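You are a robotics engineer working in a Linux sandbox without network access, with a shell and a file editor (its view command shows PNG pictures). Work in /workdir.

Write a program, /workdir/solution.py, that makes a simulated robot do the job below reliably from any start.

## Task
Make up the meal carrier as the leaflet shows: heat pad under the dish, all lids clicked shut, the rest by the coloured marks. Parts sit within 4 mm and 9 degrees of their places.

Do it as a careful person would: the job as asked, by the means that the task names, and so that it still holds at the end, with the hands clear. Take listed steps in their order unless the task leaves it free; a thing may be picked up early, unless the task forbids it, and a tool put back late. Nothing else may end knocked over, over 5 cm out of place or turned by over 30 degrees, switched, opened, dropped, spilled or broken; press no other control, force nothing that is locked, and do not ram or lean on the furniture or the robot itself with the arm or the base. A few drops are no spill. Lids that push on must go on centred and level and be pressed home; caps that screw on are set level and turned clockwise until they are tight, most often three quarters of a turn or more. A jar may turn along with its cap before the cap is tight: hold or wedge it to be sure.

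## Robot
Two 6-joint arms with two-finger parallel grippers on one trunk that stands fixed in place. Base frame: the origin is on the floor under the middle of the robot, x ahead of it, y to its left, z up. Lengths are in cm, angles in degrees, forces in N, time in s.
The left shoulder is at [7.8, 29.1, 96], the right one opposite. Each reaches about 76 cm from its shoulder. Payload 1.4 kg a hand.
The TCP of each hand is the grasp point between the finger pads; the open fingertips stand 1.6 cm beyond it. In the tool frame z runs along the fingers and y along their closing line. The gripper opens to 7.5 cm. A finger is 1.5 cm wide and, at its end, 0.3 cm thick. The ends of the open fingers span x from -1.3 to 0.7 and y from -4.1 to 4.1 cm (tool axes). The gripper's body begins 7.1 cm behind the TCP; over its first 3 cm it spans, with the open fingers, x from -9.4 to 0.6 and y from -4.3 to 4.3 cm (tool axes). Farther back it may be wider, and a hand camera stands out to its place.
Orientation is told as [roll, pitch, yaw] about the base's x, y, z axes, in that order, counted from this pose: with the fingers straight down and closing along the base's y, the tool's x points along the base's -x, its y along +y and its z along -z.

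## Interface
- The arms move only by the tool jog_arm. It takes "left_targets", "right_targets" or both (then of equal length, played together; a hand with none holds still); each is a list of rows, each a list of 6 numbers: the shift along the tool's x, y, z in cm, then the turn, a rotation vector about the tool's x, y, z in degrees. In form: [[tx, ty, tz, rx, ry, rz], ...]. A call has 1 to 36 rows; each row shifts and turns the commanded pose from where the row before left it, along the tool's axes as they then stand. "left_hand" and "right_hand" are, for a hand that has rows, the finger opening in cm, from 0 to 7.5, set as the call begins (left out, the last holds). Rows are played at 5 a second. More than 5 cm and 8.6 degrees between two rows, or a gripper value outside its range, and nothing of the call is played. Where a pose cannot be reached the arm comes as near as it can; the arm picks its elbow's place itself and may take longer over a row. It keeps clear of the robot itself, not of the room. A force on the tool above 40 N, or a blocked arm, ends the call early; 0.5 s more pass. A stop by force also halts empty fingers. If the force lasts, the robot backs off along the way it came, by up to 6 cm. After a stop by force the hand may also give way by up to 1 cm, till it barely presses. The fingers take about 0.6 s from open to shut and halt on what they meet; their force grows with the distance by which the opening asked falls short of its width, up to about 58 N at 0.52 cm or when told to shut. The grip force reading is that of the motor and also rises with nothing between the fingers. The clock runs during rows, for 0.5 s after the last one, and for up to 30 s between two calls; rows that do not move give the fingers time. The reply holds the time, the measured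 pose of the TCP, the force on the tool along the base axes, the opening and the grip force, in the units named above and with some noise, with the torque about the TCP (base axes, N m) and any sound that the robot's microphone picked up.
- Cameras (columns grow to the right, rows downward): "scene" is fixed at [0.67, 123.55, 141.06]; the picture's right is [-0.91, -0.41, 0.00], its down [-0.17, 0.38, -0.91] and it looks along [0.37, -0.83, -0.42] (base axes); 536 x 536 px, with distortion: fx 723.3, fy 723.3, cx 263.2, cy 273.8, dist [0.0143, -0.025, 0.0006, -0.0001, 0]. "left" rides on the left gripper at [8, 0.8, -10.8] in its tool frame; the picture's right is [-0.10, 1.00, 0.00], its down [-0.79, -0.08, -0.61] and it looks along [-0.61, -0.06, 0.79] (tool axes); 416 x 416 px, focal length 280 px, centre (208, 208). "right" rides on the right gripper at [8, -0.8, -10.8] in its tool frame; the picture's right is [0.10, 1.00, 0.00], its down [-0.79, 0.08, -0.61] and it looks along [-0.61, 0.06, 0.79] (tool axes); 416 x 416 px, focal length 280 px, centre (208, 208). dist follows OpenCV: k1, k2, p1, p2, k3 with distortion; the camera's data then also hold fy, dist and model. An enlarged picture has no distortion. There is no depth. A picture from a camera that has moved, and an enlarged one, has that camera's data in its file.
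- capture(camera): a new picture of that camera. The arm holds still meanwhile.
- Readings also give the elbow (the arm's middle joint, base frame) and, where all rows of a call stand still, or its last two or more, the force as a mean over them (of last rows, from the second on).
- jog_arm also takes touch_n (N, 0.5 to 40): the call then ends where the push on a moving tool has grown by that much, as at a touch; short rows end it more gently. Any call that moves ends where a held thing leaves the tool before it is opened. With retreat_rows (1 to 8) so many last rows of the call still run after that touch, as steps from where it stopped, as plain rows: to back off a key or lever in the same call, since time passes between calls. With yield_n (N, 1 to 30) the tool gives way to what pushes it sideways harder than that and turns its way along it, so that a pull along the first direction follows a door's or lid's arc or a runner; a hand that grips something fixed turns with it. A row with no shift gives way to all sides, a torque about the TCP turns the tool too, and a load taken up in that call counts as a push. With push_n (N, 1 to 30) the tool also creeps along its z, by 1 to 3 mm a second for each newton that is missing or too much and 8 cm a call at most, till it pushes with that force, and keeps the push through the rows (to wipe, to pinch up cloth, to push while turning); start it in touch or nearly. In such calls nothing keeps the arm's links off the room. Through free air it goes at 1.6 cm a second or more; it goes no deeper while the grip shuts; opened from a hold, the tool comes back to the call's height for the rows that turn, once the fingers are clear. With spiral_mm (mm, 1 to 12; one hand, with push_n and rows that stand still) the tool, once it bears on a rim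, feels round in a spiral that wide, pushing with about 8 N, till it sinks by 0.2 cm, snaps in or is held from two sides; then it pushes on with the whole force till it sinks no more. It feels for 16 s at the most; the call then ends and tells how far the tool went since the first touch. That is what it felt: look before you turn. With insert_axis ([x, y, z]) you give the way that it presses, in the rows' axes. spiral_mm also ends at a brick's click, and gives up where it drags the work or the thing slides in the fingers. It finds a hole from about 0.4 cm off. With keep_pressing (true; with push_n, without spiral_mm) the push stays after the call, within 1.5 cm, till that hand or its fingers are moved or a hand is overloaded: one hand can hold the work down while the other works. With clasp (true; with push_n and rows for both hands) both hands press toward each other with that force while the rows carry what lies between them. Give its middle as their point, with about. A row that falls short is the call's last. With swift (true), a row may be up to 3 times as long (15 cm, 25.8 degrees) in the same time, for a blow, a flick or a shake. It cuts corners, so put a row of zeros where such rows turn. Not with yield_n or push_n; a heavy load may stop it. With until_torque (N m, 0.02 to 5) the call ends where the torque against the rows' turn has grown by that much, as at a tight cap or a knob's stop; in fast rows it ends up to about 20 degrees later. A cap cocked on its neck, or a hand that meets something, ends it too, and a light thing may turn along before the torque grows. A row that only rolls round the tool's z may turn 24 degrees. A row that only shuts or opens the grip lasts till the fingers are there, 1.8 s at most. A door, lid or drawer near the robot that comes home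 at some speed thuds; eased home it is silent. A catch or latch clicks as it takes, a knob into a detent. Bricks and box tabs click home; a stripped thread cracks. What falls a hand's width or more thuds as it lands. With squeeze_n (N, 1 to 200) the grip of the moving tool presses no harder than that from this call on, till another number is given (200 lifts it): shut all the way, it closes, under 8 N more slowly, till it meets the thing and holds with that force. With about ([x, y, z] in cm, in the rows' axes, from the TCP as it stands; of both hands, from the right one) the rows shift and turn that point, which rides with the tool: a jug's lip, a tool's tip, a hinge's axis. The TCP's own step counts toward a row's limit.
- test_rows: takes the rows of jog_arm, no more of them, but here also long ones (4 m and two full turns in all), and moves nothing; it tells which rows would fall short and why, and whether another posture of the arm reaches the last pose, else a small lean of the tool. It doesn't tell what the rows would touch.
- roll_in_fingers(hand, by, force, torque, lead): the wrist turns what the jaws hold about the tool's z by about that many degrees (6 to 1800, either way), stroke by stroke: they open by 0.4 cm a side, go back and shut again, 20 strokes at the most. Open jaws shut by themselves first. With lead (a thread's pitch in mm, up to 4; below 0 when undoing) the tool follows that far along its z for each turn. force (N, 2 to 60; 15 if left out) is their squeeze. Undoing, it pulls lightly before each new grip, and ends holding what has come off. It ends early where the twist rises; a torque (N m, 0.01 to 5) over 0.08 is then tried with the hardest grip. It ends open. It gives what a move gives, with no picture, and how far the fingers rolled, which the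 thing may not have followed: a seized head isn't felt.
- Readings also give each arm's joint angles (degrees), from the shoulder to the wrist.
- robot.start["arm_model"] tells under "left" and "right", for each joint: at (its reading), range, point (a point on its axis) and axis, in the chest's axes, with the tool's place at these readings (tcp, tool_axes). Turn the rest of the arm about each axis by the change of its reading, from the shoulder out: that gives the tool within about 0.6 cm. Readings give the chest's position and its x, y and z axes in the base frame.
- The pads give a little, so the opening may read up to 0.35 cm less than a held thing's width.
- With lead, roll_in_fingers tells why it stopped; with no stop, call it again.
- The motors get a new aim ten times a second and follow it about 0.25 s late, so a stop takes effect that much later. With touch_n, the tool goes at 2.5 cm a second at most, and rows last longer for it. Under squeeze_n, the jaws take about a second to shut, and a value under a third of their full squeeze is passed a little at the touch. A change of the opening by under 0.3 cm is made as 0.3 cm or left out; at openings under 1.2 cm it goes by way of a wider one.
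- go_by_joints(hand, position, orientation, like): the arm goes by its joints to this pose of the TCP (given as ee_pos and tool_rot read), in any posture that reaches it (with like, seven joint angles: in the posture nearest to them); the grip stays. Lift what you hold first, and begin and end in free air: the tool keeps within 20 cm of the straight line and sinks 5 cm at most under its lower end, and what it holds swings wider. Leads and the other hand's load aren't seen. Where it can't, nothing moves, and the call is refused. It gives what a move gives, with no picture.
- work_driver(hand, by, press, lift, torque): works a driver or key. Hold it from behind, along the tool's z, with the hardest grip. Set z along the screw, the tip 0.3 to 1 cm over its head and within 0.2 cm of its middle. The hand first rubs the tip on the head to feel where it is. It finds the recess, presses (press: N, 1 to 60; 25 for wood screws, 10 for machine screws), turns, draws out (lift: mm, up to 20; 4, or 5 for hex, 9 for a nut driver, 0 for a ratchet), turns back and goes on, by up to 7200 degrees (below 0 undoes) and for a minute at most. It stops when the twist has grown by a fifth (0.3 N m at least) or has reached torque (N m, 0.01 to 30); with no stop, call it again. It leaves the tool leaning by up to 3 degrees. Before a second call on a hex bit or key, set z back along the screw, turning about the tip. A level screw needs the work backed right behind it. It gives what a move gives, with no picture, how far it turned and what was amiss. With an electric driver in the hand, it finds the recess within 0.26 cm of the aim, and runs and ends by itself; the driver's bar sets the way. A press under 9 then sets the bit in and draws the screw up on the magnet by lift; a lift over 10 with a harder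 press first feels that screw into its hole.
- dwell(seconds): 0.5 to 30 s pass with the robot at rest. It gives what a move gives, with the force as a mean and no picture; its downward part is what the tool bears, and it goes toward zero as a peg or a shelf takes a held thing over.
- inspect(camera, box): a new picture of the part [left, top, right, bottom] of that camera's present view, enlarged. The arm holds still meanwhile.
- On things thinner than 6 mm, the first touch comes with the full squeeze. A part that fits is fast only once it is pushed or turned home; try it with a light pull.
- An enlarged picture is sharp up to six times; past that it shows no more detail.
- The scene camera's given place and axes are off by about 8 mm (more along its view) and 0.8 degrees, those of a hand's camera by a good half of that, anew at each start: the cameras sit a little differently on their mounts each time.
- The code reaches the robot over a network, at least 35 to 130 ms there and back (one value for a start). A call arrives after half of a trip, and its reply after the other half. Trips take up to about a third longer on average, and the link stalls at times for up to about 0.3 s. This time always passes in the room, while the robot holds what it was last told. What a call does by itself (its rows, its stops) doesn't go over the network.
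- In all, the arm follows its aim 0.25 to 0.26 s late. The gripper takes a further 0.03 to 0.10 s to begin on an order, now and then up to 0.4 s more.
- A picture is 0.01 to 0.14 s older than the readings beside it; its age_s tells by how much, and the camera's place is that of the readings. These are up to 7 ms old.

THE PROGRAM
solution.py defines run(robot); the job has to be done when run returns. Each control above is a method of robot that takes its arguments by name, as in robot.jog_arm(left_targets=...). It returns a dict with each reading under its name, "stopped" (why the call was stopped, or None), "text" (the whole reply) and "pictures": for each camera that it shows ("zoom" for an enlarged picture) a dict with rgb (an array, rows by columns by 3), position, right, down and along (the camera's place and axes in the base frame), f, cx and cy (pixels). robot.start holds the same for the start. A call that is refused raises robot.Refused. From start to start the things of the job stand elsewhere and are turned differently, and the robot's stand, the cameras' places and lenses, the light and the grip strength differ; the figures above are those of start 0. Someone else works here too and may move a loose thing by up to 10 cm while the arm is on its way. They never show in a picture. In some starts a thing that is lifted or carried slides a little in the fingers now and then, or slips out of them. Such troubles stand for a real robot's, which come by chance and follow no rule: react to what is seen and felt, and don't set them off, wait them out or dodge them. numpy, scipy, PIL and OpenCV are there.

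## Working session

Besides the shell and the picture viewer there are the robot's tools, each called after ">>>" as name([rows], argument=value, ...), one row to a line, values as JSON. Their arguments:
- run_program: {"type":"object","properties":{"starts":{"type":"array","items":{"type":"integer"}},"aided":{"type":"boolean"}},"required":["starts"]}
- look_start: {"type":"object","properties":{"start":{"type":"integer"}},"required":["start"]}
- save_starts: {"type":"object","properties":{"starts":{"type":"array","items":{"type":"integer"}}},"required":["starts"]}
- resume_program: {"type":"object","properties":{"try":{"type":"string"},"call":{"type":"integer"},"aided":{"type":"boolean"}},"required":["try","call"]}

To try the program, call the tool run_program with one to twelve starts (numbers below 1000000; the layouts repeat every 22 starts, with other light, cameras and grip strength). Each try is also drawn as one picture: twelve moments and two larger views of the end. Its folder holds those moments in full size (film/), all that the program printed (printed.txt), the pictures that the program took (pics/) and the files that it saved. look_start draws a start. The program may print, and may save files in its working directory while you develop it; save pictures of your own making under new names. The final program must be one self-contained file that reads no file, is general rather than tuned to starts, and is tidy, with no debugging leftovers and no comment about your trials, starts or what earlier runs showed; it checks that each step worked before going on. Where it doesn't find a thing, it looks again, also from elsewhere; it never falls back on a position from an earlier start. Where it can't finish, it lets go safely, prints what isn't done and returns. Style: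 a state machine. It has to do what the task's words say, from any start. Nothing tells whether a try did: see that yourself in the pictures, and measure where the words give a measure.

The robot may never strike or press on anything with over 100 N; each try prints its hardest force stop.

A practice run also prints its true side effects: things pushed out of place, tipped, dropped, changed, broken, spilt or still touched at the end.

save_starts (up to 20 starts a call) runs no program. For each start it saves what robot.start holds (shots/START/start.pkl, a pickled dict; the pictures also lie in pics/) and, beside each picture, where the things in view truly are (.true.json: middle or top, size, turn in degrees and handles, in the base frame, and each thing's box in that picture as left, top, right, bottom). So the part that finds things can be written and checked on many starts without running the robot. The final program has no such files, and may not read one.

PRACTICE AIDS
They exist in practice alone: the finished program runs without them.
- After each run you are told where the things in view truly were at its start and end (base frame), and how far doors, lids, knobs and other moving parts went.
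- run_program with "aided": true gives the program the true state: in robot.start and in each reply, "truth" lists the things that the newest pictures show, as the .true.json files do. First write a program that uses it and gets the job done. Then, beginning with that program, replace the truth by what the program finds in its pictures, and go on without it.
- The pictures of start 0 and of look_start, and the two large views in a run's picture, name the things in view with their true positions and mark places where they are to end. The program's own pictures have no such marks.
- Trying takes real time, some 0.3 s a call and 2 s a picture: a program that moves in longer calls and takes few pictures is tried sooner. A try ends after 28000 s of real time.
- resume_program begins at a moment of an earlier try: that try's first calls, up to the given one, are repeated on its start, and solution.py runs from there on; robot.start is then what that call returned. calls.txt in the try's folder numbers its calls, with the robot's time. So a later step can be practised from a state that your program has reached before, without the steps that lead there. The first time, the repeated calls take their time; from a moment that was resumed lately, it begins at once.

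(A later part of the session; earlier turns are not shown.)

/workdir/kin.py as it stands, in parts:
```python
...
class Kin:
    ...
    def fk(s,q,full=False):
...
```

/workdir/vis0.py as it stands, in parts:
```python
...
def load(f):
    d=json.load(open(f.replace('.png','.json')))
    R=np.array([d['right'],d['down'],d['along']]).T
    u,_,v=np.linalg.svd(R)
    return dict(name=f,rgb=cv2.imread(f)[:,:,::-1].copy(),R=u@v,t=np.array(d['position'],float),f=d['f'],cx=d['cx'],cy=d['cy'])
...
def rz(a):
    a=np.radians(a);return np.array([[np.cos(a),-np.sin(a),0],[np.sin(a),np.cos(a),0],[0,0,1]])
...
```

```bash
cd /workdir; cat > err4.py <<'E'
from ba import *
from kin import *
V=pickle.load(open('v005b.pkl','rb'))
S0=pickle.load(open('shots/0/start.pkl','rb'))
KK={h:Kin(S0,h) for h in('left','right')}
for h in KK:
    K=KK[h];W=[v for v in V if v['h']==h and v['tag'] in('r',)]
    v=W[0];p,R=K.fk(v['q']);Rm=R.T@v['R0'];tm=R.T@(v['t0']-p)
    def feats(q):
        p,R,P,A=K.fk(q,True)
        ms=[(.5*(P[1]+P[2]),1.),(.5*(P[2]+P[3]),1.),(P[2],.6),(P[3],.4),(P[5],.9)]
        tq=lambda j,idx:sum(np.cross(ms[i][0]-P[j],[0,0,-9.8*ms[i][1]])@A[j] for i in idx)/100
        return np.array([tq(1,[0,1,2,3,4]),tq(2,[1,3,4]),tq(3,[4]),tq(4,[4])])
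    prev=W[0]['q']-np.sign(W[0]['c']-W[0]['q'])
    for v in W: v['s']=np.clip((v['q']-prev)/.5,-1,1);prev=v['q'];v['g']=feats(v['q'])
    for mode in ('off+mount+base+play','off+mount+base+tq','off+mount+base+play+grav','off+mount+base+play+gain','off+mount+base+play+tq+grav'):
        def f(x,raw=False):
            out=[]
            for v in W:
                q=v['q']+x[:6]
                if 'grav' in mode: q=q+np.r_[0,x[18:22]*v['g'],0]
                if 'gain' in mode: q=q+x[22:28]*(v['q']-[25,40,70,50,90,0])/50
                if 'play' in mode: q=q+x[28:34]*v['s']
                if 'tq' in mode: q=q+x[34:40]*(v['c']-v['q'])
                p,R=K.fk(q);t=p+R@tm;Rc=R@Rm
                if 'mount' in mode: t=t+R@x[6:9];Rc=R@Rot.from_rotvec(x[9:12],degrees=True).as_matrix()@Rm
                if 'base' in mode: t=rz(x[15])@(t-[51.8,5.4,0])+[51.8,5.4,0]+x[12:15];Rc=rz(x[15])@Rc
                tcp=-Rm.T@tm
                out.append(np.r_[(t+Rc@tcp-v['tw']-v['Rw']@tcp)/.03,Rot.from_matrix(Rc@v['Rw'].T).as_rotvec(degrees=True)/.06])
            if raw: return np.array(out)*[.03,.03,.03,.06,.06,.06]
            return np.r_[np.ravel(out),x[:6]/2,x[6:9]/.4,x[9:12]/.5,x[12:15]/.05,x[15:18]/.3,x[18:]/1]
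        r=least_squares(f,np.zeros(40))
        print(h,mode,'rms',np.round(np.sqrt((f(r.x,True)**2).mean(0)),3).tolist(),'\n   off',r.x[:6],'mount',r.x[6:12],'base',r.x[12:16],'grav',r.x[18:22],'gain',r.x[22:28],'play',r.x[28:34],'tq',r.x[34:])
E
python3 err4.py
```

```text
left off+mount+base+play rms [0.052, 0.059, 0.079, 0.123, 0.1, 0.106] 
   off [ 0.08  0.09  0.48 -2.64 -1.28  0.57] mount [-0.21 -0.21  0.38 -0.07 -0.22  0.03] base [-0.78  0.41 -0.03  0.15] grav [ 0. -0.  0.  0.] gain [-0.  0. -0. -0. -0.  0.] play [-0.09 -0.06 -0.13 -0.06 -0.2  -0.06] tq [0. 0. 0. 0. 0. 0.]
left off+mount+base+tq rms [0.053, 0.051, 0.079, 0.127, 0.102, 0.081] 
   off [-0.01 -0.03  0.43 -2.55 -1.26  0.61] mount [-0.13 -0.23  0.39 -0.06 -0.22  0.04] base [-0.69  0.37 -0.05  0.08] grav [ 0.  0.  0. -0.] gain [ 0. -0.  0.  0. -0. -0.] play [-0. -0. -0. -0. -0. -0.] tq [-0.49 -0.03 -0.1  -0.09 -0.17 -0.09]
left off+mount+base+play+grav rms [0.05, 0.067, 0.058, 0.105, 0.092, 0.106] 
   off [ 0.06 -1.2   0.16 -2.44 -1.27  0.58] mount [-0.12 -0.22  0.65 -0.06 -0.26  0.03] base [-0.68  0.36 -0.07  0.13] grav [0.08 0.07 0.87 1.05] gain [ 0. -0. -0.  0. -0. -0.] play [-0.09 -0.07 -0.08 -0.04 -0.18 -0.05] tq [0. 0. 0. 0. 0. 0.]
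left off+mount+base+play+gain rms [0.05, 0.048, 0.061, 0.098, 0.112, 0.067] 
   off [ 0.02 -1.25  1.43 -2.21 -1.28  0.54] mount [-0.07 -0.22  0.88 -0.07 -0.23  0.04] base [-0.44  0.23 -0.08  0.12] grav [-0.  0.  0. -0.] gain [ 0.74  0.13 -0.79 -1.17 -0.01  0.21] play [-0.12 -0.08 -0.08 -0.04 -0.2  -0.1 ] tq [0. 0. 0. 0. 0. 0.]
left off+mount+base+play+tq+grav rms [0.047, 0.056, 0.055, 0.104, 0.101, 0.082] 
   off [-0.05 -1.36  0.16 -2.44 -1.27  0.61] mount [-0.02 -0.23  0.66 -0.06 -0.24  0.04] base [-0.58  0.31 -0.05  0.07] grav [0.09 0.08 0.92 1.  ] gain [ 0.  0. -0. -0.  0. -0.] play [ 0.04 -0.1  -0.03 -0.    0.03 -0.01] tq [-0.63  0.02 -0.04 -0.05 -0.18 -0.07]
right off+mount+base+play rms [0.051, 0.062, 0.059, 0.078, 0.058, 0.117] 
   off [ 0.24  0.13 -0.05 -1.44 -0.16  1.48] mount [-0.47  0.08  0.28 -0.06  0.1   0.07] base [-0.42 -0.3  -0.03 -0.56] grav [-0. -0. -0.  0.] gain [ 0.  0. -0. -0.  0. -0.] play [-0.09 -0.06 -0.09 -0.07 -0.19 -0.09] tq [0. 0. 0. 0. 0. 0.]
right off+mount+base+tq rms [0.044, 0.053, 0.07, 0.088, 0.055, 0.094] 
   off [ 0.2   0.03 -0.08 -1.36 -0.18  1.4 ] mount [-0.39  0.09  0.32 -0.05  0.13  0.07] base [-0.35 -0.24 -0.03 -0.62] grav [ 0.  0.  0. -0.] gain [ 0.  0.  0. -0.  0.  0.] play [ 0.  0.  0.  0.  0. -0.] tq [-0.42 -0.01 -0.03 -0.04 -0.16 -0.1 ]
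right off+mount+base+play+grav rms [0.049, 0.067, 0.042, 0.08, 0.058, 0.117] 
   off [ 0.21 -1.41  1.53 -1.17 -0.23  1.51] mount [-0.41  0.09  0.62  0.01 -0.1   0.07] base [-0.28 -0.19 -0.06 -0.47] grav [ 0.09 -0.28  0.88  2.47] gain [-0.  0. -0. -0. -0.  0.] play [-0.08 -0.09 -0.07 -0.07 -0.2  -0.08] tq [0. 0. 0. 0. 0. 0.]
right off+mount+base+play+gain rms [0.053, 0.052, 0.039, 0.07, 0.054, 0.102] 
   off [ 0.11 -0.96  0.47 -0.51 -0.26  1.47] mount [-0.43  0.08  0.82  0.01 -0.26  0.07] base [-0.19 -0.13 -0.09 -0.5 ] grav [-0. -0. -0. -0.] gain [ 0.89  0.36 -0.38 -0.73 -1.09  0.19] play [-0.15 -0.1  -0.07 -0.05 -0.16 -0.07] tq [0. 0. 0. 0. 0. 0.]
right off+mount+base+play+tq+grav rms [0.038, 0.049, 0.038, 0.086, 0.065, 0.093] 
   off [ 0.15 -1.95  1.28 -1.16 -0.26  1.43] mount [-0.32  0.1   0.73  0.02  0.01  0.06] base [-0.19 -0.13 -0.04 -0.52] grav [ 0.12 -0.2   1.03  1.59] gain [-0. -0. -0.  0.  0.  0.] play [-0.01 -0.06 -0.1  -0.12 -0.06 -0.03] tq [-0.4  -0.02  0.03  0.03 -0.11 -0.06]
```

```bash
cd /workdir && ls -la && ls runs shots start0/pics && cat kin.py devlib.py mont.py vis0.py
```

```text
total 357324
drwxr-xr-x  6 agent agent      4096 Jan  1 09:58 .
drwxr-xr-x 22 root  root       4096 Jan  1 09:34 ..
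-rw-r--r--  1 agent agent  55390721 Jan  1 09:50 ba.pkl
-rw-r--r--  1 agent agent      6429 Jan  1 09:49 ba.py
-rw-r--r--  1 agent agent      3269 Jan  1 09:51 devlib.py
-rw-r--r--  1 agent agent      1025 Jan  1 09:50 err1.py
-rw-r--r--  1 agent agent      1884 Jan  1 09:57 err2.py
-rw-r--r--  1 agent agent      1042 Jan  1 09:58 err3.py
-rw-r--r--  1 agent agent      2076 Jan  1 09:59 err4.py
-rw-r--r--  1 agent agent       961 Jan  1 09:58 err5.py
-rw-r--r--  1 agent agent      1671 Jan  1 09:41 kin.py
-rw-r--r--  1 agent agent       648 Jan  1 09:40 mont.py
drwxr-xr-x  2 agent agent      4096 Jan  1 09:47 pics
drwxr-xr-x  6 agent agent      4096 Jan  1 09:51 runs
drwxr-xr-x 22 agent agent      4096 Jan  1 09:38 shots
-rw-r--r--  1 agent agent      1725 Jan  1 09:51 solution.py
drwxr-xr-x  3 agent agent      4096 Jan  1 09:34 start0
-rw-r--r--  1 agent agent      1083 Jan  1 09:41 t1.py
-rw-r--r--  1 agent agent      1146 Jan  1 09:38 tab.py
-rw-r--r--  1 agent agent 155202083 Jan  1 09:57 v005.pkl
-rw-r--r--  1 agent agent 155215677 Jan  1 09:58 v005b.pkl
-rw-r--r--  1 agent agent      1288 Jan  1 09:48 vis0.py
runs:
002_start0
003_start0
004_start3
005_start6

shots:
0
1
10
11
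12
13
14
15
16
17
18
19
2
3
4
5
6
7
8
9

start0/pics:
000_left.json
000_left.png
000_right.json
000_right.png
000_scene.json
000_scene.png
import numpy as np
from scipy.spatial.transform import Rotation as Rot
R0=np.diag([-1.,1,-1])
def rpy2R(r): return Rot.from_euler('xyz',r,degrees=True).as_matrix()@R0
def rod(a,t):
    K=np.array([[0,-a[2],a[1]],[a[2],0,-a[0]],[-a[1],a[0],0]])
    return np.eye(3)+np.sin(t)*K+(1-np.cos(t))*K@K
J=[0,1,3,4,5,6]
class Kin:
    def __init__(s,start,h):
        m=start['arm_model'][h]
        s.at=np.array(m['at'])[J]; s.lo,s.hi=np.array(m['range'])[J].T
        c=np.array([0,0,96.])
        s.pt=np.array(m['point'])[J]+c; a=np.array(m['axis'])[J]; s.ax=a/np.linalg.norm(a,axis=1)[:,None]
        s.tcp=np.array(m['tcp'])+c
        u,_,v=np.linalg.svd(np.array(m['tool_axes']).T); s.R=u@v
    def fk(s,q,full=False):
        R=np.eye(3);t=np.zeros(3);P=[];A=[]
        for i in range(6):
            P.append(R@s.pt[i]+t);A.append(R@s.ax[i])
            Ri=rod(s.ax[i],np.radians(q[i]-s.at[i]))
            t=t+R@(s.pt[i]-Ri@s.pt[i]);R=R@Ri
        p=R@s.tcp+t
        if full: return p,R@s.R,np.array(P),np.array(A)
        return p,R@s.R
    def jac(s,q):
        p,R,P,A=s.fk(q,True)
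        return p,R,np.vstack([np.cross(A,p-P).T,A.T])
    def ik(s,p,R,q0=None,clip=True):
        q=np.array(s.at if q0 is None else q0,float)
        for it in range(60):
            pp,RR,Jm=s.jac(q)
            e=np.r_[p-pp,20*Rot.from_matrix(R@RR.T).as_rotvec()]
            if np.linalg.norm(e)<1e-4: break
            Jm[3:]*=20
            dq=np.degrees(np.linalg.solve(Jm.T@Jm+0.02*np.eye(6),Jm.T@e))
            q=q+dq*min(1,15/np.abs(dq).max())
            if clip: q=np.clip(q,s.lo,s.hi)
        return q,np.linalg.norm(e)
def pose(yaw,tilt): return rpy2R([0,-tilt,yaw])
import numpy as np, json, os, sys, pickle
from scipy.spatial.transform import Rotation as Rot
np.set_printoptions(precision=2,suppress=True,linewidth=200)
exec(open('/workdir/kin.py').read())
LOG=[]
class Arm:
    def __init__(s,robot,h):
        s.r=robot;s.h=h;s.p=np.array(robot.start[h+'_ee_pos']);s.R=rpy2R(robot.start[h+'_tool_rot'])
        s.K=Kin(pickle.load(open('/workdir/shots/0/start.pkl','rb')),h); s.q=np.array(robot.start[h+'_joint angles'])[J]
    def go(s,p,R,step=4,still=2,quiet=False,**k):
        p=np.array(p,float)
        rv=Rot.from_matrix(s.R.T@R).as_rotvec(degrees=True)
        n=int(max(1,np.ceil(np.linalg.norm(p-s.p)/step),np.ceil(np.linalg.norm(rv)/8)))
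        rows=[];Rc=s.R.copy()
        for i in range(n):
            rows.append(list(Rc.T@(p-s.p)/n)+list(rv/n)); Rc=Rc@Rot.from_rotvec(rv/n,degrees=True).as_matrix()
        rows+= [[0]*6]*still
        o=s.r.jog_arm(**{s.h+'_targets':[[float(x) for x in r] for r in rows]},**k)
        s.p=p;s.R=R
        qc,e=s.K.ik(p,R,s.q); s.q=np.array(o[s.h+'_joint angles'])[J]
        s.mp=np.array(o[s.h+'_ee_pos']); s.mR=rpy2R(o[s.h+'_tool_rot'])
        extra=[l for l in o['text'].split('\n') if not l.startswith(('left_','right_','chest','time_s')) and 'joints allow' not in l]
        if not quiet: print(s.h,'t',o['time_s'],'go',p,'err',s.mp-p,'qc',qc,'dq',s.q-qc,'ik%.2f'%e,'F',o[s.h+'_ft_force'],o['stopped'],extra)
        LOG.append(dict(kind='go',h=s.h,p=p,R=R,qc=qc,o={k:v for k,v in o.items() if k!='pictures'}))
        return o
    def shot(s,box=None):
        o=s.r.capture(camera=s.h) if box is None else s.r.inspect(camera=s.h,box=box)
        LOG.append(dict(kind='pic',h=s.h,q=s.q,o=o))
        return o
def save(): pickle.dump(LOG,open('log.pkl','wb'))
class JArm(Arm):
    def __init__(s,robot,h):
        super().__init__(robot,h); s.c=s.K.ik(s.p,s.R,s.q)[0]
    def rows(s,cs):
        rows=[];p,R=s.K.fk(s.c)
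        for c in cs:
            p2,R2=s.K.fk(c)
            rows.append([float(x) for x in np.r_[R.T@(p2-p),Rot.from_matrix(R.T@R2).as_rotvec(degrees=True)]]);p,R=p2,R2
        return rows
    def goj(s,c,n=None,still=2,tag='',quiet=False,**k):
        c=np.array(c,float)
        if n is None:
            p,R=s.K.fk(s.c);p2,R2=s.K.fk(c)
            n=int(max(1,np.ceil(np.linalg.norm(p2-p)/3),np.ceil(np.abs(c-s.c).max()/5),np.ceil(np.degrees(Rot.from_matrix(R.T@R2).magnitude())/6)))
        rows=s.rows([s.c+(c-s.c)*(i+1)/n for i in range(n)])+[[0]*6]*still
        o=s.r.jog_arm(**{s.h+'_targets':rows},**k); s.c=c
        s.read(o,tag,quiet); return o
    def read(s,o,tag='',quiet=False):
        s.q=np.array(o[s.h+'_joint angles'])[J]
        s.mp=np.array(o[s.h+'_ee_pos']); s.mR=rpy2R(o[s.h+'_tool_rot'])
        extra=[l for l in o['text'].split('\n') if not l.startswith(('left_','right_','chest','time_s')) and 'joints allow' not in l]
        if not quiet: print(tag,s.h,'t',o['time_s'],'p',s.mp,'dq',s.q-s.c,'F',o[s.h+'_ft_force'],o['stopped'],extra)
        LOG.append(dict(kind='go',tag=tag,h=s.h,c=s.c.copy(),o={k:v for k,v in o.items() if k!='pictures'}))
    def to(s,p,R,**k):
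        c,e=s.K.ik(np.array(p,float),R,s.K.at)
        if e>.01 or c[2]<22 or abs(c[3])>85: print('skip',p,c,e);return None
        return s.goj(c,**k)
import sys
from PIL import Image, ImageDraw
def mont(files,out,cols=3,scale=1):
    ims=[Image.open(f).convert('RGB') for f in files]
    w=int(max(i.width for i in ims)*scale);h=int(max(i.height for i in ims)*scale)
    rows=(len(ims)+cols-1)//cols
    W=Image.new('RGB',(w*cols,h*rows))
    for k,(i,f) in enumerate(zip(ims,files)):
        i=i.resize((int(i.width*scale),int(i.height*scale)),Image.LANCZOS)
        ImageDraw.Draw(i).text((3,3),f.split('/')[-1],fill=(255,255,0))
        W.paste(i,((k%cols)*w,(k//cols)*h))
    W.save(out)
if __name__=='__main__':
    mont(sys.argv[3:],'/workdir/pics/m.png',int(sys.argv[1]),float(sys.argv[2]))
import numpy as np, cv2, json, glob, pickle
from scipy.spatial.transform import Rotation as Rot
np.set_printoptions(precision=2,suppress=True,linewidth=200)
def load(f):
    d=json.load(open(f.replace('.png','.json')))
    R=np.array([d['right'],d['down'],d['along']]).T
    u,_,v=np.linalg.svd(R)
    return dict(name=f,rgb=cv2.imread(f)[:,:,::-1].copy(),R=u@v,t=np.array(d['position'],float),f=d['f'],cx=d['cx'],cy=d['cy'])
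def proj(v,P):
    d=(np.asarray(P)-v['t'])@v['R']
    return np.stack([v['cx']-.5+v['f']*d[...,0]/d[...,2],v['cy']-.5+v['f']*d[...,1]/d[...,2]],-1)
def rz(a):
    a=np.radians(a);return np.array([[np.cos(a),-np.sin(a),0],[np.sin(a),np.cos(a),0],[0,0,1]])
def rect(v,c,yaw,xr,yr,z,res=30):
    xs=np.arange(xr[1],xr[0],-1/res);ys=np.arange(yr[1],yr[0],-1/res)
    X,Y=np.meshgrid(xs,ys,indexing='ij')
    P=np.stack([X,Y,np.full_like(X,z)],-1)@rz(yaw).T+c
    uv=proj(v,P).astype(np.float32)
    im=cv2.remap(v['rgb'],uv[...,0],uv[...,1],cv2.INTER_CUBIC)
    for x in range(int(np.ceil(xr[0])),int(xr[1])+1):
        for y in range(int(np.ceil(yr[0])),int(yr[1])+1):
            cv2.circle(im,(int(round((yr[1]-y)*res)),int(round((xr[1]-x)*res))),2 if x%5==0 and y%5==0 else 0,(255,0,0),-1)
    return im
def show(im,f='pics/m.png'): cv2.imwrite(f,im[:,:,::-1])
```

View /workdir/start0/pics/000_scene.png

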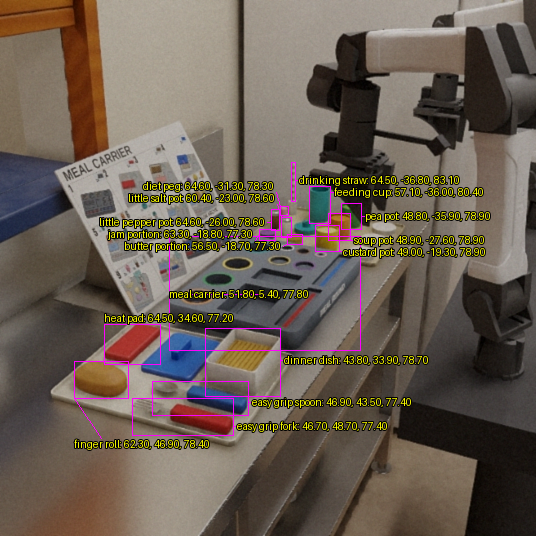

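```bash
cd /workdir && for r in runs/*; do echo $r; ls $r; ls $r/pics | grep png | tr '\n' ' '; echo; done; ls pics; cat ba.py; cat err1.py; cat err4.py; cat tab.py
```

```text
runs/002_start0
calls.txt
film
film.png
pics
printed.txt
solution.py
000_left.png 000_right.png 000_scene.png 001_zoom.png 003_left.png 004_zoom.png 005_zoom.png 006_zoom.png 007_zoom.png 009_left.png 011_left.png 014_right.png 
runs/003_start0
calls.txt
film
film.png
log.pkl
pics
printed.txt
solution.py
000_left.png 000_right.png 000_scene.png 002_left.png 004_left.png 006_left.png 009_left.png 011_left.png 013_left.png 016_left.png 018_left.png 020_left.png 023_left.png 026_left.png 029_left.png 031_left.png 033_left.png 036_left.png 039_right.png 042_right.png 044_right.png 046_right.png 049_right.png 051_right.png 053_right.png 055_right.png 058_right.png 060_right.png 062_right.png 
runs/004_start3
calls.txt
film
film.png
log.pkl
pics
printed.txt
solution.py
000_left.png 000_right.png 000_scene.png 001_zoom.png 002_zoom.png 003_zoom.png 004_zoom.png 005_zoom.png 006_zoom.png 007_zoom.png 008_zoom.png 010_left.png 012_left.png 013_zoom.png 015_zoom.png 016_zoom.png 017_zoom.png 019_left.png 020_zoom.png 023_left.png 025_left.png 029_left.png 031_left.png 032_zoom.png 033_zoom.png 036_zoom.png 038_zoom.png 039_zoom.png 044_right.png 045_zoom.png 046_zoom.png 047_zoom.png 048_zoom.png 049_zoom.png 050_zoom.png 054_right.png 055_zoom.png 056_zoom.png 
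runs/005_start6
calls.txt
film
film.png
log.pkl
pics
printed.txt
solution.py
000_left.png 000_right.png 000_scene.png 016_left.png 041_left.png 066_left.png 091_left.png 116_left.png 141_left.png 165_left.png 188_left.png 212_left.png 235_left.png 257_left.png 280_left.png 291_left.png 293_left.png 295_left.png 297_left.png 300_left.png 302_left.png 304_left.png 306_left.png 308_left.png 311_left.png 313_left.png 315_left.png 317_left.png 319_left.png 321_left.png 324_left.png 326_left.png 328_left.png 330_left.png 332_left.png 334_left.png 336_left.png 340_right.png 342_right.png 344_right.png 346_right.png 349_right.png 351_right.png 353_right.png 355_right.png 357_right.png 359_right.png 361_right.png 364_right.png 366_right.png 368_right.png 370_right.png 372_right.png 374_right.png 376_right.png 382_left.png 387_left.png 390_left.png 392_left.png 
a.png
b.png
c.png
m.png
m1.png
from vis0 import *
from scipy.optimize import least_squares
from scipy.ndimage import map_coordinates, gaussian_filter1d
import scipy.sparse as sp
G=dict(soup=[8.6,13.5,2.62,3.12],pea=[8.6,5.2,2.62,3.12],cust=[8.6,-3.1,2.62,3.12],cup=[8.6,-12.8,2.62,3.12],butter=[1.5,-8.45,1.93,2.32],jam=[-4.15,-8.45,1.93,2.32],
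 salt=[2.75,-15.1,1.22,1.6],pepper=[-1.1,-15.1,1.22,1.6],peg=[-5.15,-15.1,.92,1.3],
 dish=[-1.3,10.25,4.45,5.95],roll=[-1.3,-.85,4.5,2.7],fork=[-10.1,8.75,1.5,8.2],spoon=[-10.1,-9,1.5,8.2],red=[-10.1,8.75,.4,7.6,-.8],blue=[-10.1,-9,.4,7.6,-.8])
COL=dict(soup=(215,135,60),pea=(70,160,80),cust=(225,205,60),cup=(70,165,170),butter=(215,195,95),jam=(150,85,170),salt=(235,232,228),pepper=(150,105,70),peg=(235,165,190),red=(210,60,55),blue=(70,120,200))
GREY=np.array((118,121,130.));DARK=np.array((45,46,50.))
def circ(x,y,r,n,z=0):
    a=np.arange(n)*2*np.pi/n
    N=np.stack([np.cos(a),np.sin(a),0*a],1)
    return np.array([x,y,z])+r*N,N
def box(x,y,a,b,n1,n2,z=0,m=.45):
    P=[];N=[]
    for s in (1,-1):
        for u in np.linspace(-1,1,n1): P.append([x+u*max(a-m,.15),y+s*b,z]);N.append([0,s,0])
        for u in np.linspace(-1,1,n2): P.append([x+s*a,y+u*(b-m),z]);N.append([s,0,0])
    return np.array(P),np.array(N,float)
def model(G):
    P=[];N=[];W=[];K=[]
    def add(pn,w,k):
        P.append(pn[0]);N.append(pn[1]);W.append(np.tile(w/np.linalg.norm(w),(len(pn[0]),1)));K.extend([k]*len(pn[0]))
    for k,g in G.items():
        if k in('red','blue'): add(box(*g[:4],3,24,g[4]),GREY-COL[k],k)
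        elif k in COL:
            n=int(g[3]*16)
            add(circ(g[0],g[1],g[3],48 if k in('soup','pea','cust','cup') else 32),GREY-COL[k],k+'_o')
            add(circ(g[0],g[1],g[2],48 if k in('soup','pea','cust','cup') else 32),COL[k]-(GREY if k=='peg' else DARK),k+'_i')
        else: add(box(*g,*((4,24) if k in('fork','spoon') else (14,14))),GREY-DARK,k)
    return np.vstack(P),np.vstack(N),np.vstack(W),np.array(K)
def fmask(v):
    return v.get('mask')
def measure(v,P,N,W,rng):
    uv=proj(v,P);T=np.cross([0,0,1],N);t=proj(v,P+.01*T)-uv;n=np.stack([t[:,1],-t[:,0]],1);n/=np.linalg.norm(n,axis=1)[:,None]
    n*=np.sign(np.sum(n*(proj(v,P+.01*N)-uv),1))[:,None]
    s=np.arange(-rng-2,rng+2.01,.5)
    X=(uv[:,None]+s[None,:,None]*n[:,None]).astype(np.float32)
    C=cv2.remap(v['img'],X[...,0],X[...,1],cv2.INTER_LINEAR,borderValue=0)
    g=gaussian_filter1d(np.einsum('nsc,nc->ns',C,W),1.2,axis=1,order=1)*2
    g[:,:4]=0;g[:,-4:]=0
    pk=(g>np.roll(g,1,1))&(g>=np.roll(g,-1,1))
    sc=np.where(pk,g*np.exp(-.5*(s/rng)**2),0);i=sc.argmax(1).clip(1,len(s)-2);r=np.arange(len(P))
    a,b,c=g[r,i-1],g[r,i],g[r,i+1];d=s[i]+.25*(a-c)/np.minimum(a-2*b+c,-1e-6)
    ok=(sc.max(1)>7)&(uv.min(1)>4)&(uv.max(1)<411)&(np.abs(d)<rng)&(((P-v['t'])@v['R'])[:,2]>3)
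    ui=uv.round().astype(int).clip(0,415);ok&=~v['mask'][ui[:,1],ui[:,0]]
    return uv+d[:,None]*n,n,ok
def moved(v,x):
    w=dict(v);w['R']=Rot.from_rotvec(x[:3]*.05).as_matrix()@v['R'];w['t']=v['t']+x[3:6];return w
def prep(f,c=np.array([51.8,5.4,79.6]),yaw=-1):
    v=load(f);v['R0']=v['R'];v['t0']=v['t'];v['R']=rz(yaw).T@v['R'];v['t']=rz(yaw).T@(v['t']-c)
    im=v['rgb'].astype(np.float32);v['img']=im
    sm=cv2.GaussianBlur(im,(0,0),1.5)
    dark=((sm[...,0]>=sm[...,2]*1.0)&(sm.max(2)<85)&(sm.max(2)-sm.min(2)<28)).astype(np.uint8)
    dark=cv2.morphologyEx(dark,cv2.MORPH_OPEN,np.ones((3,3)));dark[400:]=1
    n,l=cv2.connectedComponents(dark);m=(l==l[410,208]).astype(np.uint8)
    m[325:]=1
    v['mask']=cv2.dilate(m,np.ones((7,7)))>0
    return v
def coarse(v,G):
    best=None
    im=v['img'];res=5
    xs=np.arange(-20,20,1/res);ys=np.arange(-25,25,1/res);X,Y=np.meshgrid(xs,ys,indexing='ij')
    for a in (-4,-2,0,2,4):
        Pw=np.stack([X,Y,0*X],-1)@rz(a).T
        uv=proj(v,Pw).astype(np.float32);uv[((Pw-v['t'])@v['R'])[...,2]<1]=-9
        r=cv2.remap(im,uv[...,0],uv[...,1],cv2.INTER_LINEAR);r=r-cv2.GaussianBlur(r,(0,0),3)
        ch=r-r.mean(2,keepdims=True)*.8
        T=np.zeros((30*res,40*res,3),np.float32)
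        for k,g in G.items():
            if k in COL and len(g)==4: cv2.circle(T,(int((g[1]+20)*res),int((g[0]+15)*res)),int((g[2]+g[3])/2*res),tuple((np.array(COL[k])-GREY).tolist()),3)
        sc=cv2.matchTemplate(ch,T,cv2.TM_CCORR);_,mx,_,loc=cv2.minMaxLoc(sc)
        if best is None or mx>best[0]: best=(mx,a,np.array([loc[1]/res-5,loc[0]/res-5,0]))
    _,a,d=best
    v['R']=rz(a).T@v['R'];v['t']=rz(a).T@v['t']-d
    return v
def fit(v,G,rngs=(8,6,4,3,2,2)):
    P,N,W,K=model(G)
    for rng in rngs:
        m,n,ok=measure(v,P,N,W,rng)
        r=least_squares(lambda x:np.r_[np.sum((proj(moved(v,x),P[ok])-m[ok])*n[ok],1),x*.3],np.zeros(6),loss='cauchy',f_scale=rng/5)
        v=moved(v,r.x)
    v['n']=int((np.abs(r.fun)<.7).sum());v['med']=np.median(np.abs(r.fun));return v
def draw(v,G,s=2):
    im=cv2.resize(v['rgb'],None,fx=s,fy=s,interpolation=cv2.INTER_CUBIC);P,N,W,K=model(G);m,n,ok=measure(v,P,N,W,2)
    for p,o in zip(proj(v,P),ok):
        if np.abs(p).max()<1000: cv2.circle(im,tuple(((p+.5)*s-.5).round().astype(int).tolist()),1,(0,255,0) if o else (255,0,0),-1)
    return im
if __name__=='__main__':
    F=[f'runs/003_start0/pics/{i:03d}_left.png' for i in (0,2,4,6,9,11,13,16,18,20)]+[f'runs/003_start0/pics/{i:03d}_right.png' for i in (51,53,55,58,60,62)]+[f'runs/004_start3/pics/{i:03d}_left.png' for i in (10,12,19,23)]
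    V=[fit(coarse(prep(f),G),G) for f in F]
    keys=list(G)
    for it in range(6):
        P,N,W,K=model(G);M=[measure(v,P,N,W,3 if it<3 else 2) for v in V]
        g0=np.concatenate([G[k] for k in keys]);ng=len(g0)
        def unpack(x):
            H={};i=0
            for k in keys: H[k]=x[i:i+len(G[k])];i+=len(G[k])
            return H
        def f(x):
            P=model(unpack(x[:ng]))[0]
            return np.concatenate([np.sum((proj(moved(v,x[ng+6*i:ng+6*i+6]),P[ok])-m[ok])*n[ok],1) for i,(v,(m,n,ok)) in enumerate(zip(V,M))]+[(x[:ng]-g0)*.3])
        r=least_squares(f,np.r_[g0,np.zeros(6*len(V))],loss='cauchy',f_scale=.5,max_nfev=8)
        G=unpack(r.x[:ng]);V=[moved(v,r.x[ng+6*i:ng+6*i+6]) for i,v in enumerate(V)]
        V=[fit(v,G,(5,3,2)) for v in V]
        print(it,np.median(np.abs(r.fun)),[(v['n'],round(float(v['med']),2)) for v in V])
    for k in G: print(k,G[k])
    pickle.dump((G,V),open('ba.pkl','wb'))
    ims=[draw(v,G,1) for v in V[:20]]
    show(np.vstack([np.hstack(ims[i:i+5]) for i in range(0,20,5)]))
from ba import *
from kin import *
G=dict(soup=[8.8,13.5,2.6,3.1],pea=[8.8,5.3,2.6,3.1],cust=[8.8,-2.9,2.6,3.1],cup=[8.8,-12.5,2.6,3.1],butter=[1.8,-8.2,1.9,2.3],jam=[-3.8,-8.2,1.9,2.3],
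 salt=[3.,-14.8,1.2,1.6],pepper=[-.8,-14.8,1.2,1.6],peg=[-4.8,-14.8,.9,1.3],
 dish=[-1.,10.3,4.4,5.9],roll=[-1.,-.7,4.45,2.7],fork=[-9.7,8.8,1.5,8.1],spoon=[-9.7,-8.8,1.5,8.1],red=[-9.7,8.8,.4,7.5,-.77],blue=[-9.7,-8.8,.4,7.5,-.77])
if __name__=='__main__':
  G0,V=pickle.load(open('ba.pkl','rb'))
  for v in V:
    v['t']=v['t']*.99+[.3,.145,0]
    v=fit(v,G,(4,2,2))
    R=rz(-1)@v['R'];t=rz(-1)@v['t']+[51.8,5.4,79.6]
    sg=1 if 'left' in v['name'] else -1
    Rc=np.array([[-.1*sg,1,0],[-.79,-.08*sg,-.61],[-.61,-.06*sg,.79]]).T;tc=np.array([8,.8*sg,-10.8])
    tcp=-Rc.T@tc
    print(v['name'][5:],v['n'],'%.2f'%v['med'],'cam dt',t-v['t0'],'rot base',Rot.from_matrix(R@v['R0'].T).as_rotvec(degrees=True),'rot tool',Rc@Rot.from_matrix(v['R0'].T@R).as_rotvec(degrees=True),'tcp',t+R@tcp-v['t0']-v['R0']@tcp, 'at',v['t0']+v['R0']@tcp)
from ba import *
from kin import *
V=pickle.load(open('v005b.pkl','rb'))
S0=pickle.load(open('shots/0/start.pkl','rb'))
KK={h:Kin(S0,h) for h in('left','right')}
for h in KK:
    K=KK[h];W=[v for v in V if v['h']==h and v['tag'] in('r',)]
    v=W[0];p,R=K.fk(v['q']);Rm=R.T@v['R0'];tm=R.T@(v['t0']-p)
    def feats(q):
        p,R,P,A=K.fk(q,True)
        ms=[(.5*(P[1]+P[2]),1.),(.5*(P[2]+P[3]),1.),(P[2],.6),(P[3],.4),(P[5],.9)]
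        tq=lambda j,idx:sum(np.cross(ms[i][0]-P[j],[0,0,-9.8*ms[i][1]])@A[j] for i in idx)/100
        return np.array([tq(1,[0,1,2,3,4]),tq(2,[1,3,4]),tq(3,[4]),tq(4,[4])])
    prev=W[0]['q']-np.sign(W[0]['c']-W[0]['q'])
    for v in W: v['s']=np.clip((v['q']-prev)/.5,-1,1);prev=v['q'];v['g']=feats(v['q'])
    for mode in ('off+mount+base+play','off+mount+base+tq','off+mount+base+play+grav','off+mount+base+play+gain','off+mount+base+play+tq+grav'):
        def f(x,raw=False):
            out=[]
            for v in W:
                q=v['q']+x[:6]
                if 'grav' in mode: q=q+np.r_[0,x[18:22]*v['g'],0]
                if 'gain' in mode: q=q+x[22:28]*(v['q']-[25,40,70,50,90,0])/50
                if 'play' in mode: q=q+x[28:34]*v['s']
                if 'tq' in mode: q=q+x[34:40]*(v['c']-v['q'])
                p,R=K.fk(q);t=p+R@tm;Rc=R@Rm
                if 'mount' in mode: t=t+R@x[6:9];Rc=R@Rot.from_rotvec(x[9:12],degrees=True).as_matrix()@Rm
                if 'base' in mode: t=rz(x[15])@(t-[51.8,5.4,0])+[51.8,5.4,0]+x[12:15];Rc=rz(x[15])@Rc
                tcp=-Rm.T@tm
                out.append(np.r_[(t+Rc@tcp-v['tw']-v['Rw']@tcp)/.03,Rot.from_matrix(Rc@v['Rw'].T).as_rotvec(degrees=True)/.06])
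            if raw: return np.array(out)*[.03,.03,.03,.06,.06,.06]
            return np.r_[np.ravel(out),x[:6]/2,x[6:9]/.4,x[9:12]/.5,x[12:15]/.05,x[15:18]/.3,x[18:]/1]
        r=least_squares(f,np.zeros(40))
        print(h,mode,'rms',np.round(np.sqrt((f(r.x,True)**2).mean(0)),3).tolist(),'\n   off',r.x[:6],'mount',r.x[6:12],'base',r.x[12:16],'grav',r.x[18:22],'gain',r.x[22:28],'play',r.x[28:34],'tq',r.x[34:])
import json,glob,pickle,numpy as np
def truth(s):
    T={}
    for c in ['scene','left','right']:
        for t in json.load(open(f'shots/{s}/pics/000_{c}.true.json'))['things']: T[t['name']]=t
    return T
if __name__=='__main__':
  names=list(truth(0))
  for n in names:
    print(n)
    for s in range(20):
        T=truth(s); t=T.get(n)
        if t is None: print('   ',s,None); continue
        c=T['meal carrier']; a=np.radians(c['yaw']+90); R=np.array([[np.cos(a),-np.sin(a)],[np.sin(a),np.cos(a)]])
        print('   ',s,t['centre'],t['size'],t['yaw'],np.round(R.T@(np.array(t['centre'][:2])-c['centre'][:2]),1)) if (n in('meal carrier','heat pad','dinner dish','soup pot') or s<6) else None
  print(set(n for s in range(20) for n in truth(s)))
  for s in range(20):
    st=pickle.load(open(f'shots/{s}/start.pkl','rb'))
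    print(s,st['left_ee_pos'],st['left_tool_rot'],st['right_ee_pos'],st['right_tool_rot'],st['chest position'],st['pictures']['scene']['position'],st['pictures']['left']['f'],st['pictures']['right']['f'],st['pictures']['scene']['rgb'].shape, st['pictures']['left']['rgb'].shape, [k for k in st['pictures']['left']])
```

```bash
cd /workdir && rm -f v005.pkl ba.pkl && python3 mont.py 4 1 runs/004_start3/pics/00{1,2,3,4,5,6,7,8}_zoom.png && cp pics/m.png pics/a.png && python3 mont.py 4 1 runs/004_start3/pics/{010_left,013_zoom,015_zoom,016_zoom,017_zoom,020_zoom,023_left,025_left,029_left,032_zoom,033_zoom,036_zoom}.png && cp pics/m.png pics/b.png && python3 mont.py 4 1 runs/004_start3/pics/{038_zoom,039_zoom,044_right,045_zoom,046_zoom,047_zoom,048_zoom,049_zoom,050_zoom,054_right,055_zoom,056_zoom}.png; cp pics/m.png pics/c.png; cat shots/3/pics/000_left.true.json | head -c 3000
```

```text
{"time_s": 0.0, "things": [{"name": "meal carrier", "centre": [51.8, 5.4, 77.8], "size": [36.0, 26.0, 3.6], "yaw": -91.0, "tilt": 0, "foot_top_z": [76.0, 79.6], "box": [0, 153, 265, 302]}, {"name": "heat pad", "centre": [63.8, 33.1, 77.2], "size": [10.8, 5.0, 1.6], "yaw": -91.0, "tilt": 0, "foot_top_z": [76.4, 78.0], "box": [283, 264, 297, 287]}, {"name": "dinner dish", "centre": [43.1, 33.5, 78.7], "size": [11.5, 8.5, 4.6], "yaw": -91.0, "tilt": 0, "foot_top_z": [76.4, 81.0], "box": [294, 142, 405, 216]}, {"name": "finger roll", "centre": [62.3, 45.5, 78.4], "size": [5.0, 8.5, 4.0], "yaw": -91.0, "tilt": 0, "foot_top_z": [76.4, 80.4], "box": [390, 243, 410, 261]}, {"name": "easy grip fork", "centre": [46.8, 48.2, 77.4], "size": [15.6, 2.4, 2.0], "yaw": -1.0, "tilt": 0, "foot_top_z": [76.4, 78.4]}, {"name": "easy grip spoon", "centre": [46.7, 43.0, 77.4], "size": [15.6, 2.6, 2.0], "yaw":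 -1.0, "tilt": 0, "foot_top_z": [76.4, 78.4], "box": [380, 138, 416, 232]}, {"name": "soup pot", "centre": [48.9, -27.6, 78.9], "size": [5.0, 5.0, 5.0], "yaw": -91.0, "tilt": 0, "foot_top_z": [76.4, 81.4]}, {"name": "pea pot", "centre": [48.8, -35.9, 78.9], "size": [5.0, 5.0, 5.0], "yaw": -91.0, "tilt": 0, "foot_top_z": [76.4, 81.4]}, {"name": "custard pot", "centre": [49.0, -19.3, 78.9], "size": [5.0, 5.0, 5.0], "yaw": -91.0, "tilt": 0, "foot_top_z": [76.4, 81.4], "box": [0, 232, 9, 256]}, {"name": "feeding cup", "centre": [57.1, -36.0, 80.4], "size": [5.0, 5.0, 8.0], "yaw": -91.0, "tilt": 0, "foot_top_z": [76.4, 84.4]}, {"name": "drinking straw", "centre": [64.5, -36.8, 83.1], "size": [0.8, 0.8, 13.5], "yaw": -91.0, "tilt": 0, "foot_top_z": [76.4, 89.9]}, {"name": "butter portion", "centre": [56.5, -18.7, 77.3], "size": [3.6, 3.6, 1.9], "yaw": -91.0, "tilt": 0, "foot_top_z": [76.4, 78.3], "box": [3, 262, 31, 284]}, {"name": "jam portion", "centre": [63.3, -18.8, 77.3], "size": [3.6, 3.6, 1.9], "yaw": -91.0, "tilt": 0, "foot_top_z": [76.4, 78.3]}, {"name": "little salt pot", "centre": [60.4, -23.0, 78.6], "size": [2.2, 2.2, 4.5], "yaw": -91.0, "tilt": 0, "foot_top_z": [76.4, 80.9], "box": [0, 281, 15, 307]}, {"name": "little pepper pot", "centre": [64.6, -26.0, 78.6], "size": [2.2, 2.2, 4.5], "yaw": -91.0, "tilt": 0, "foot_top_z": [76.4, 80.9]}, {"name": "diet peg", "centre": [64.6, -31.3, 78.3], "size": [1.8, 1.8, 3.4], "yaw": -91.0, "tilt": 0, "foot_top_z": [76.6, 80.0]}]}
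```

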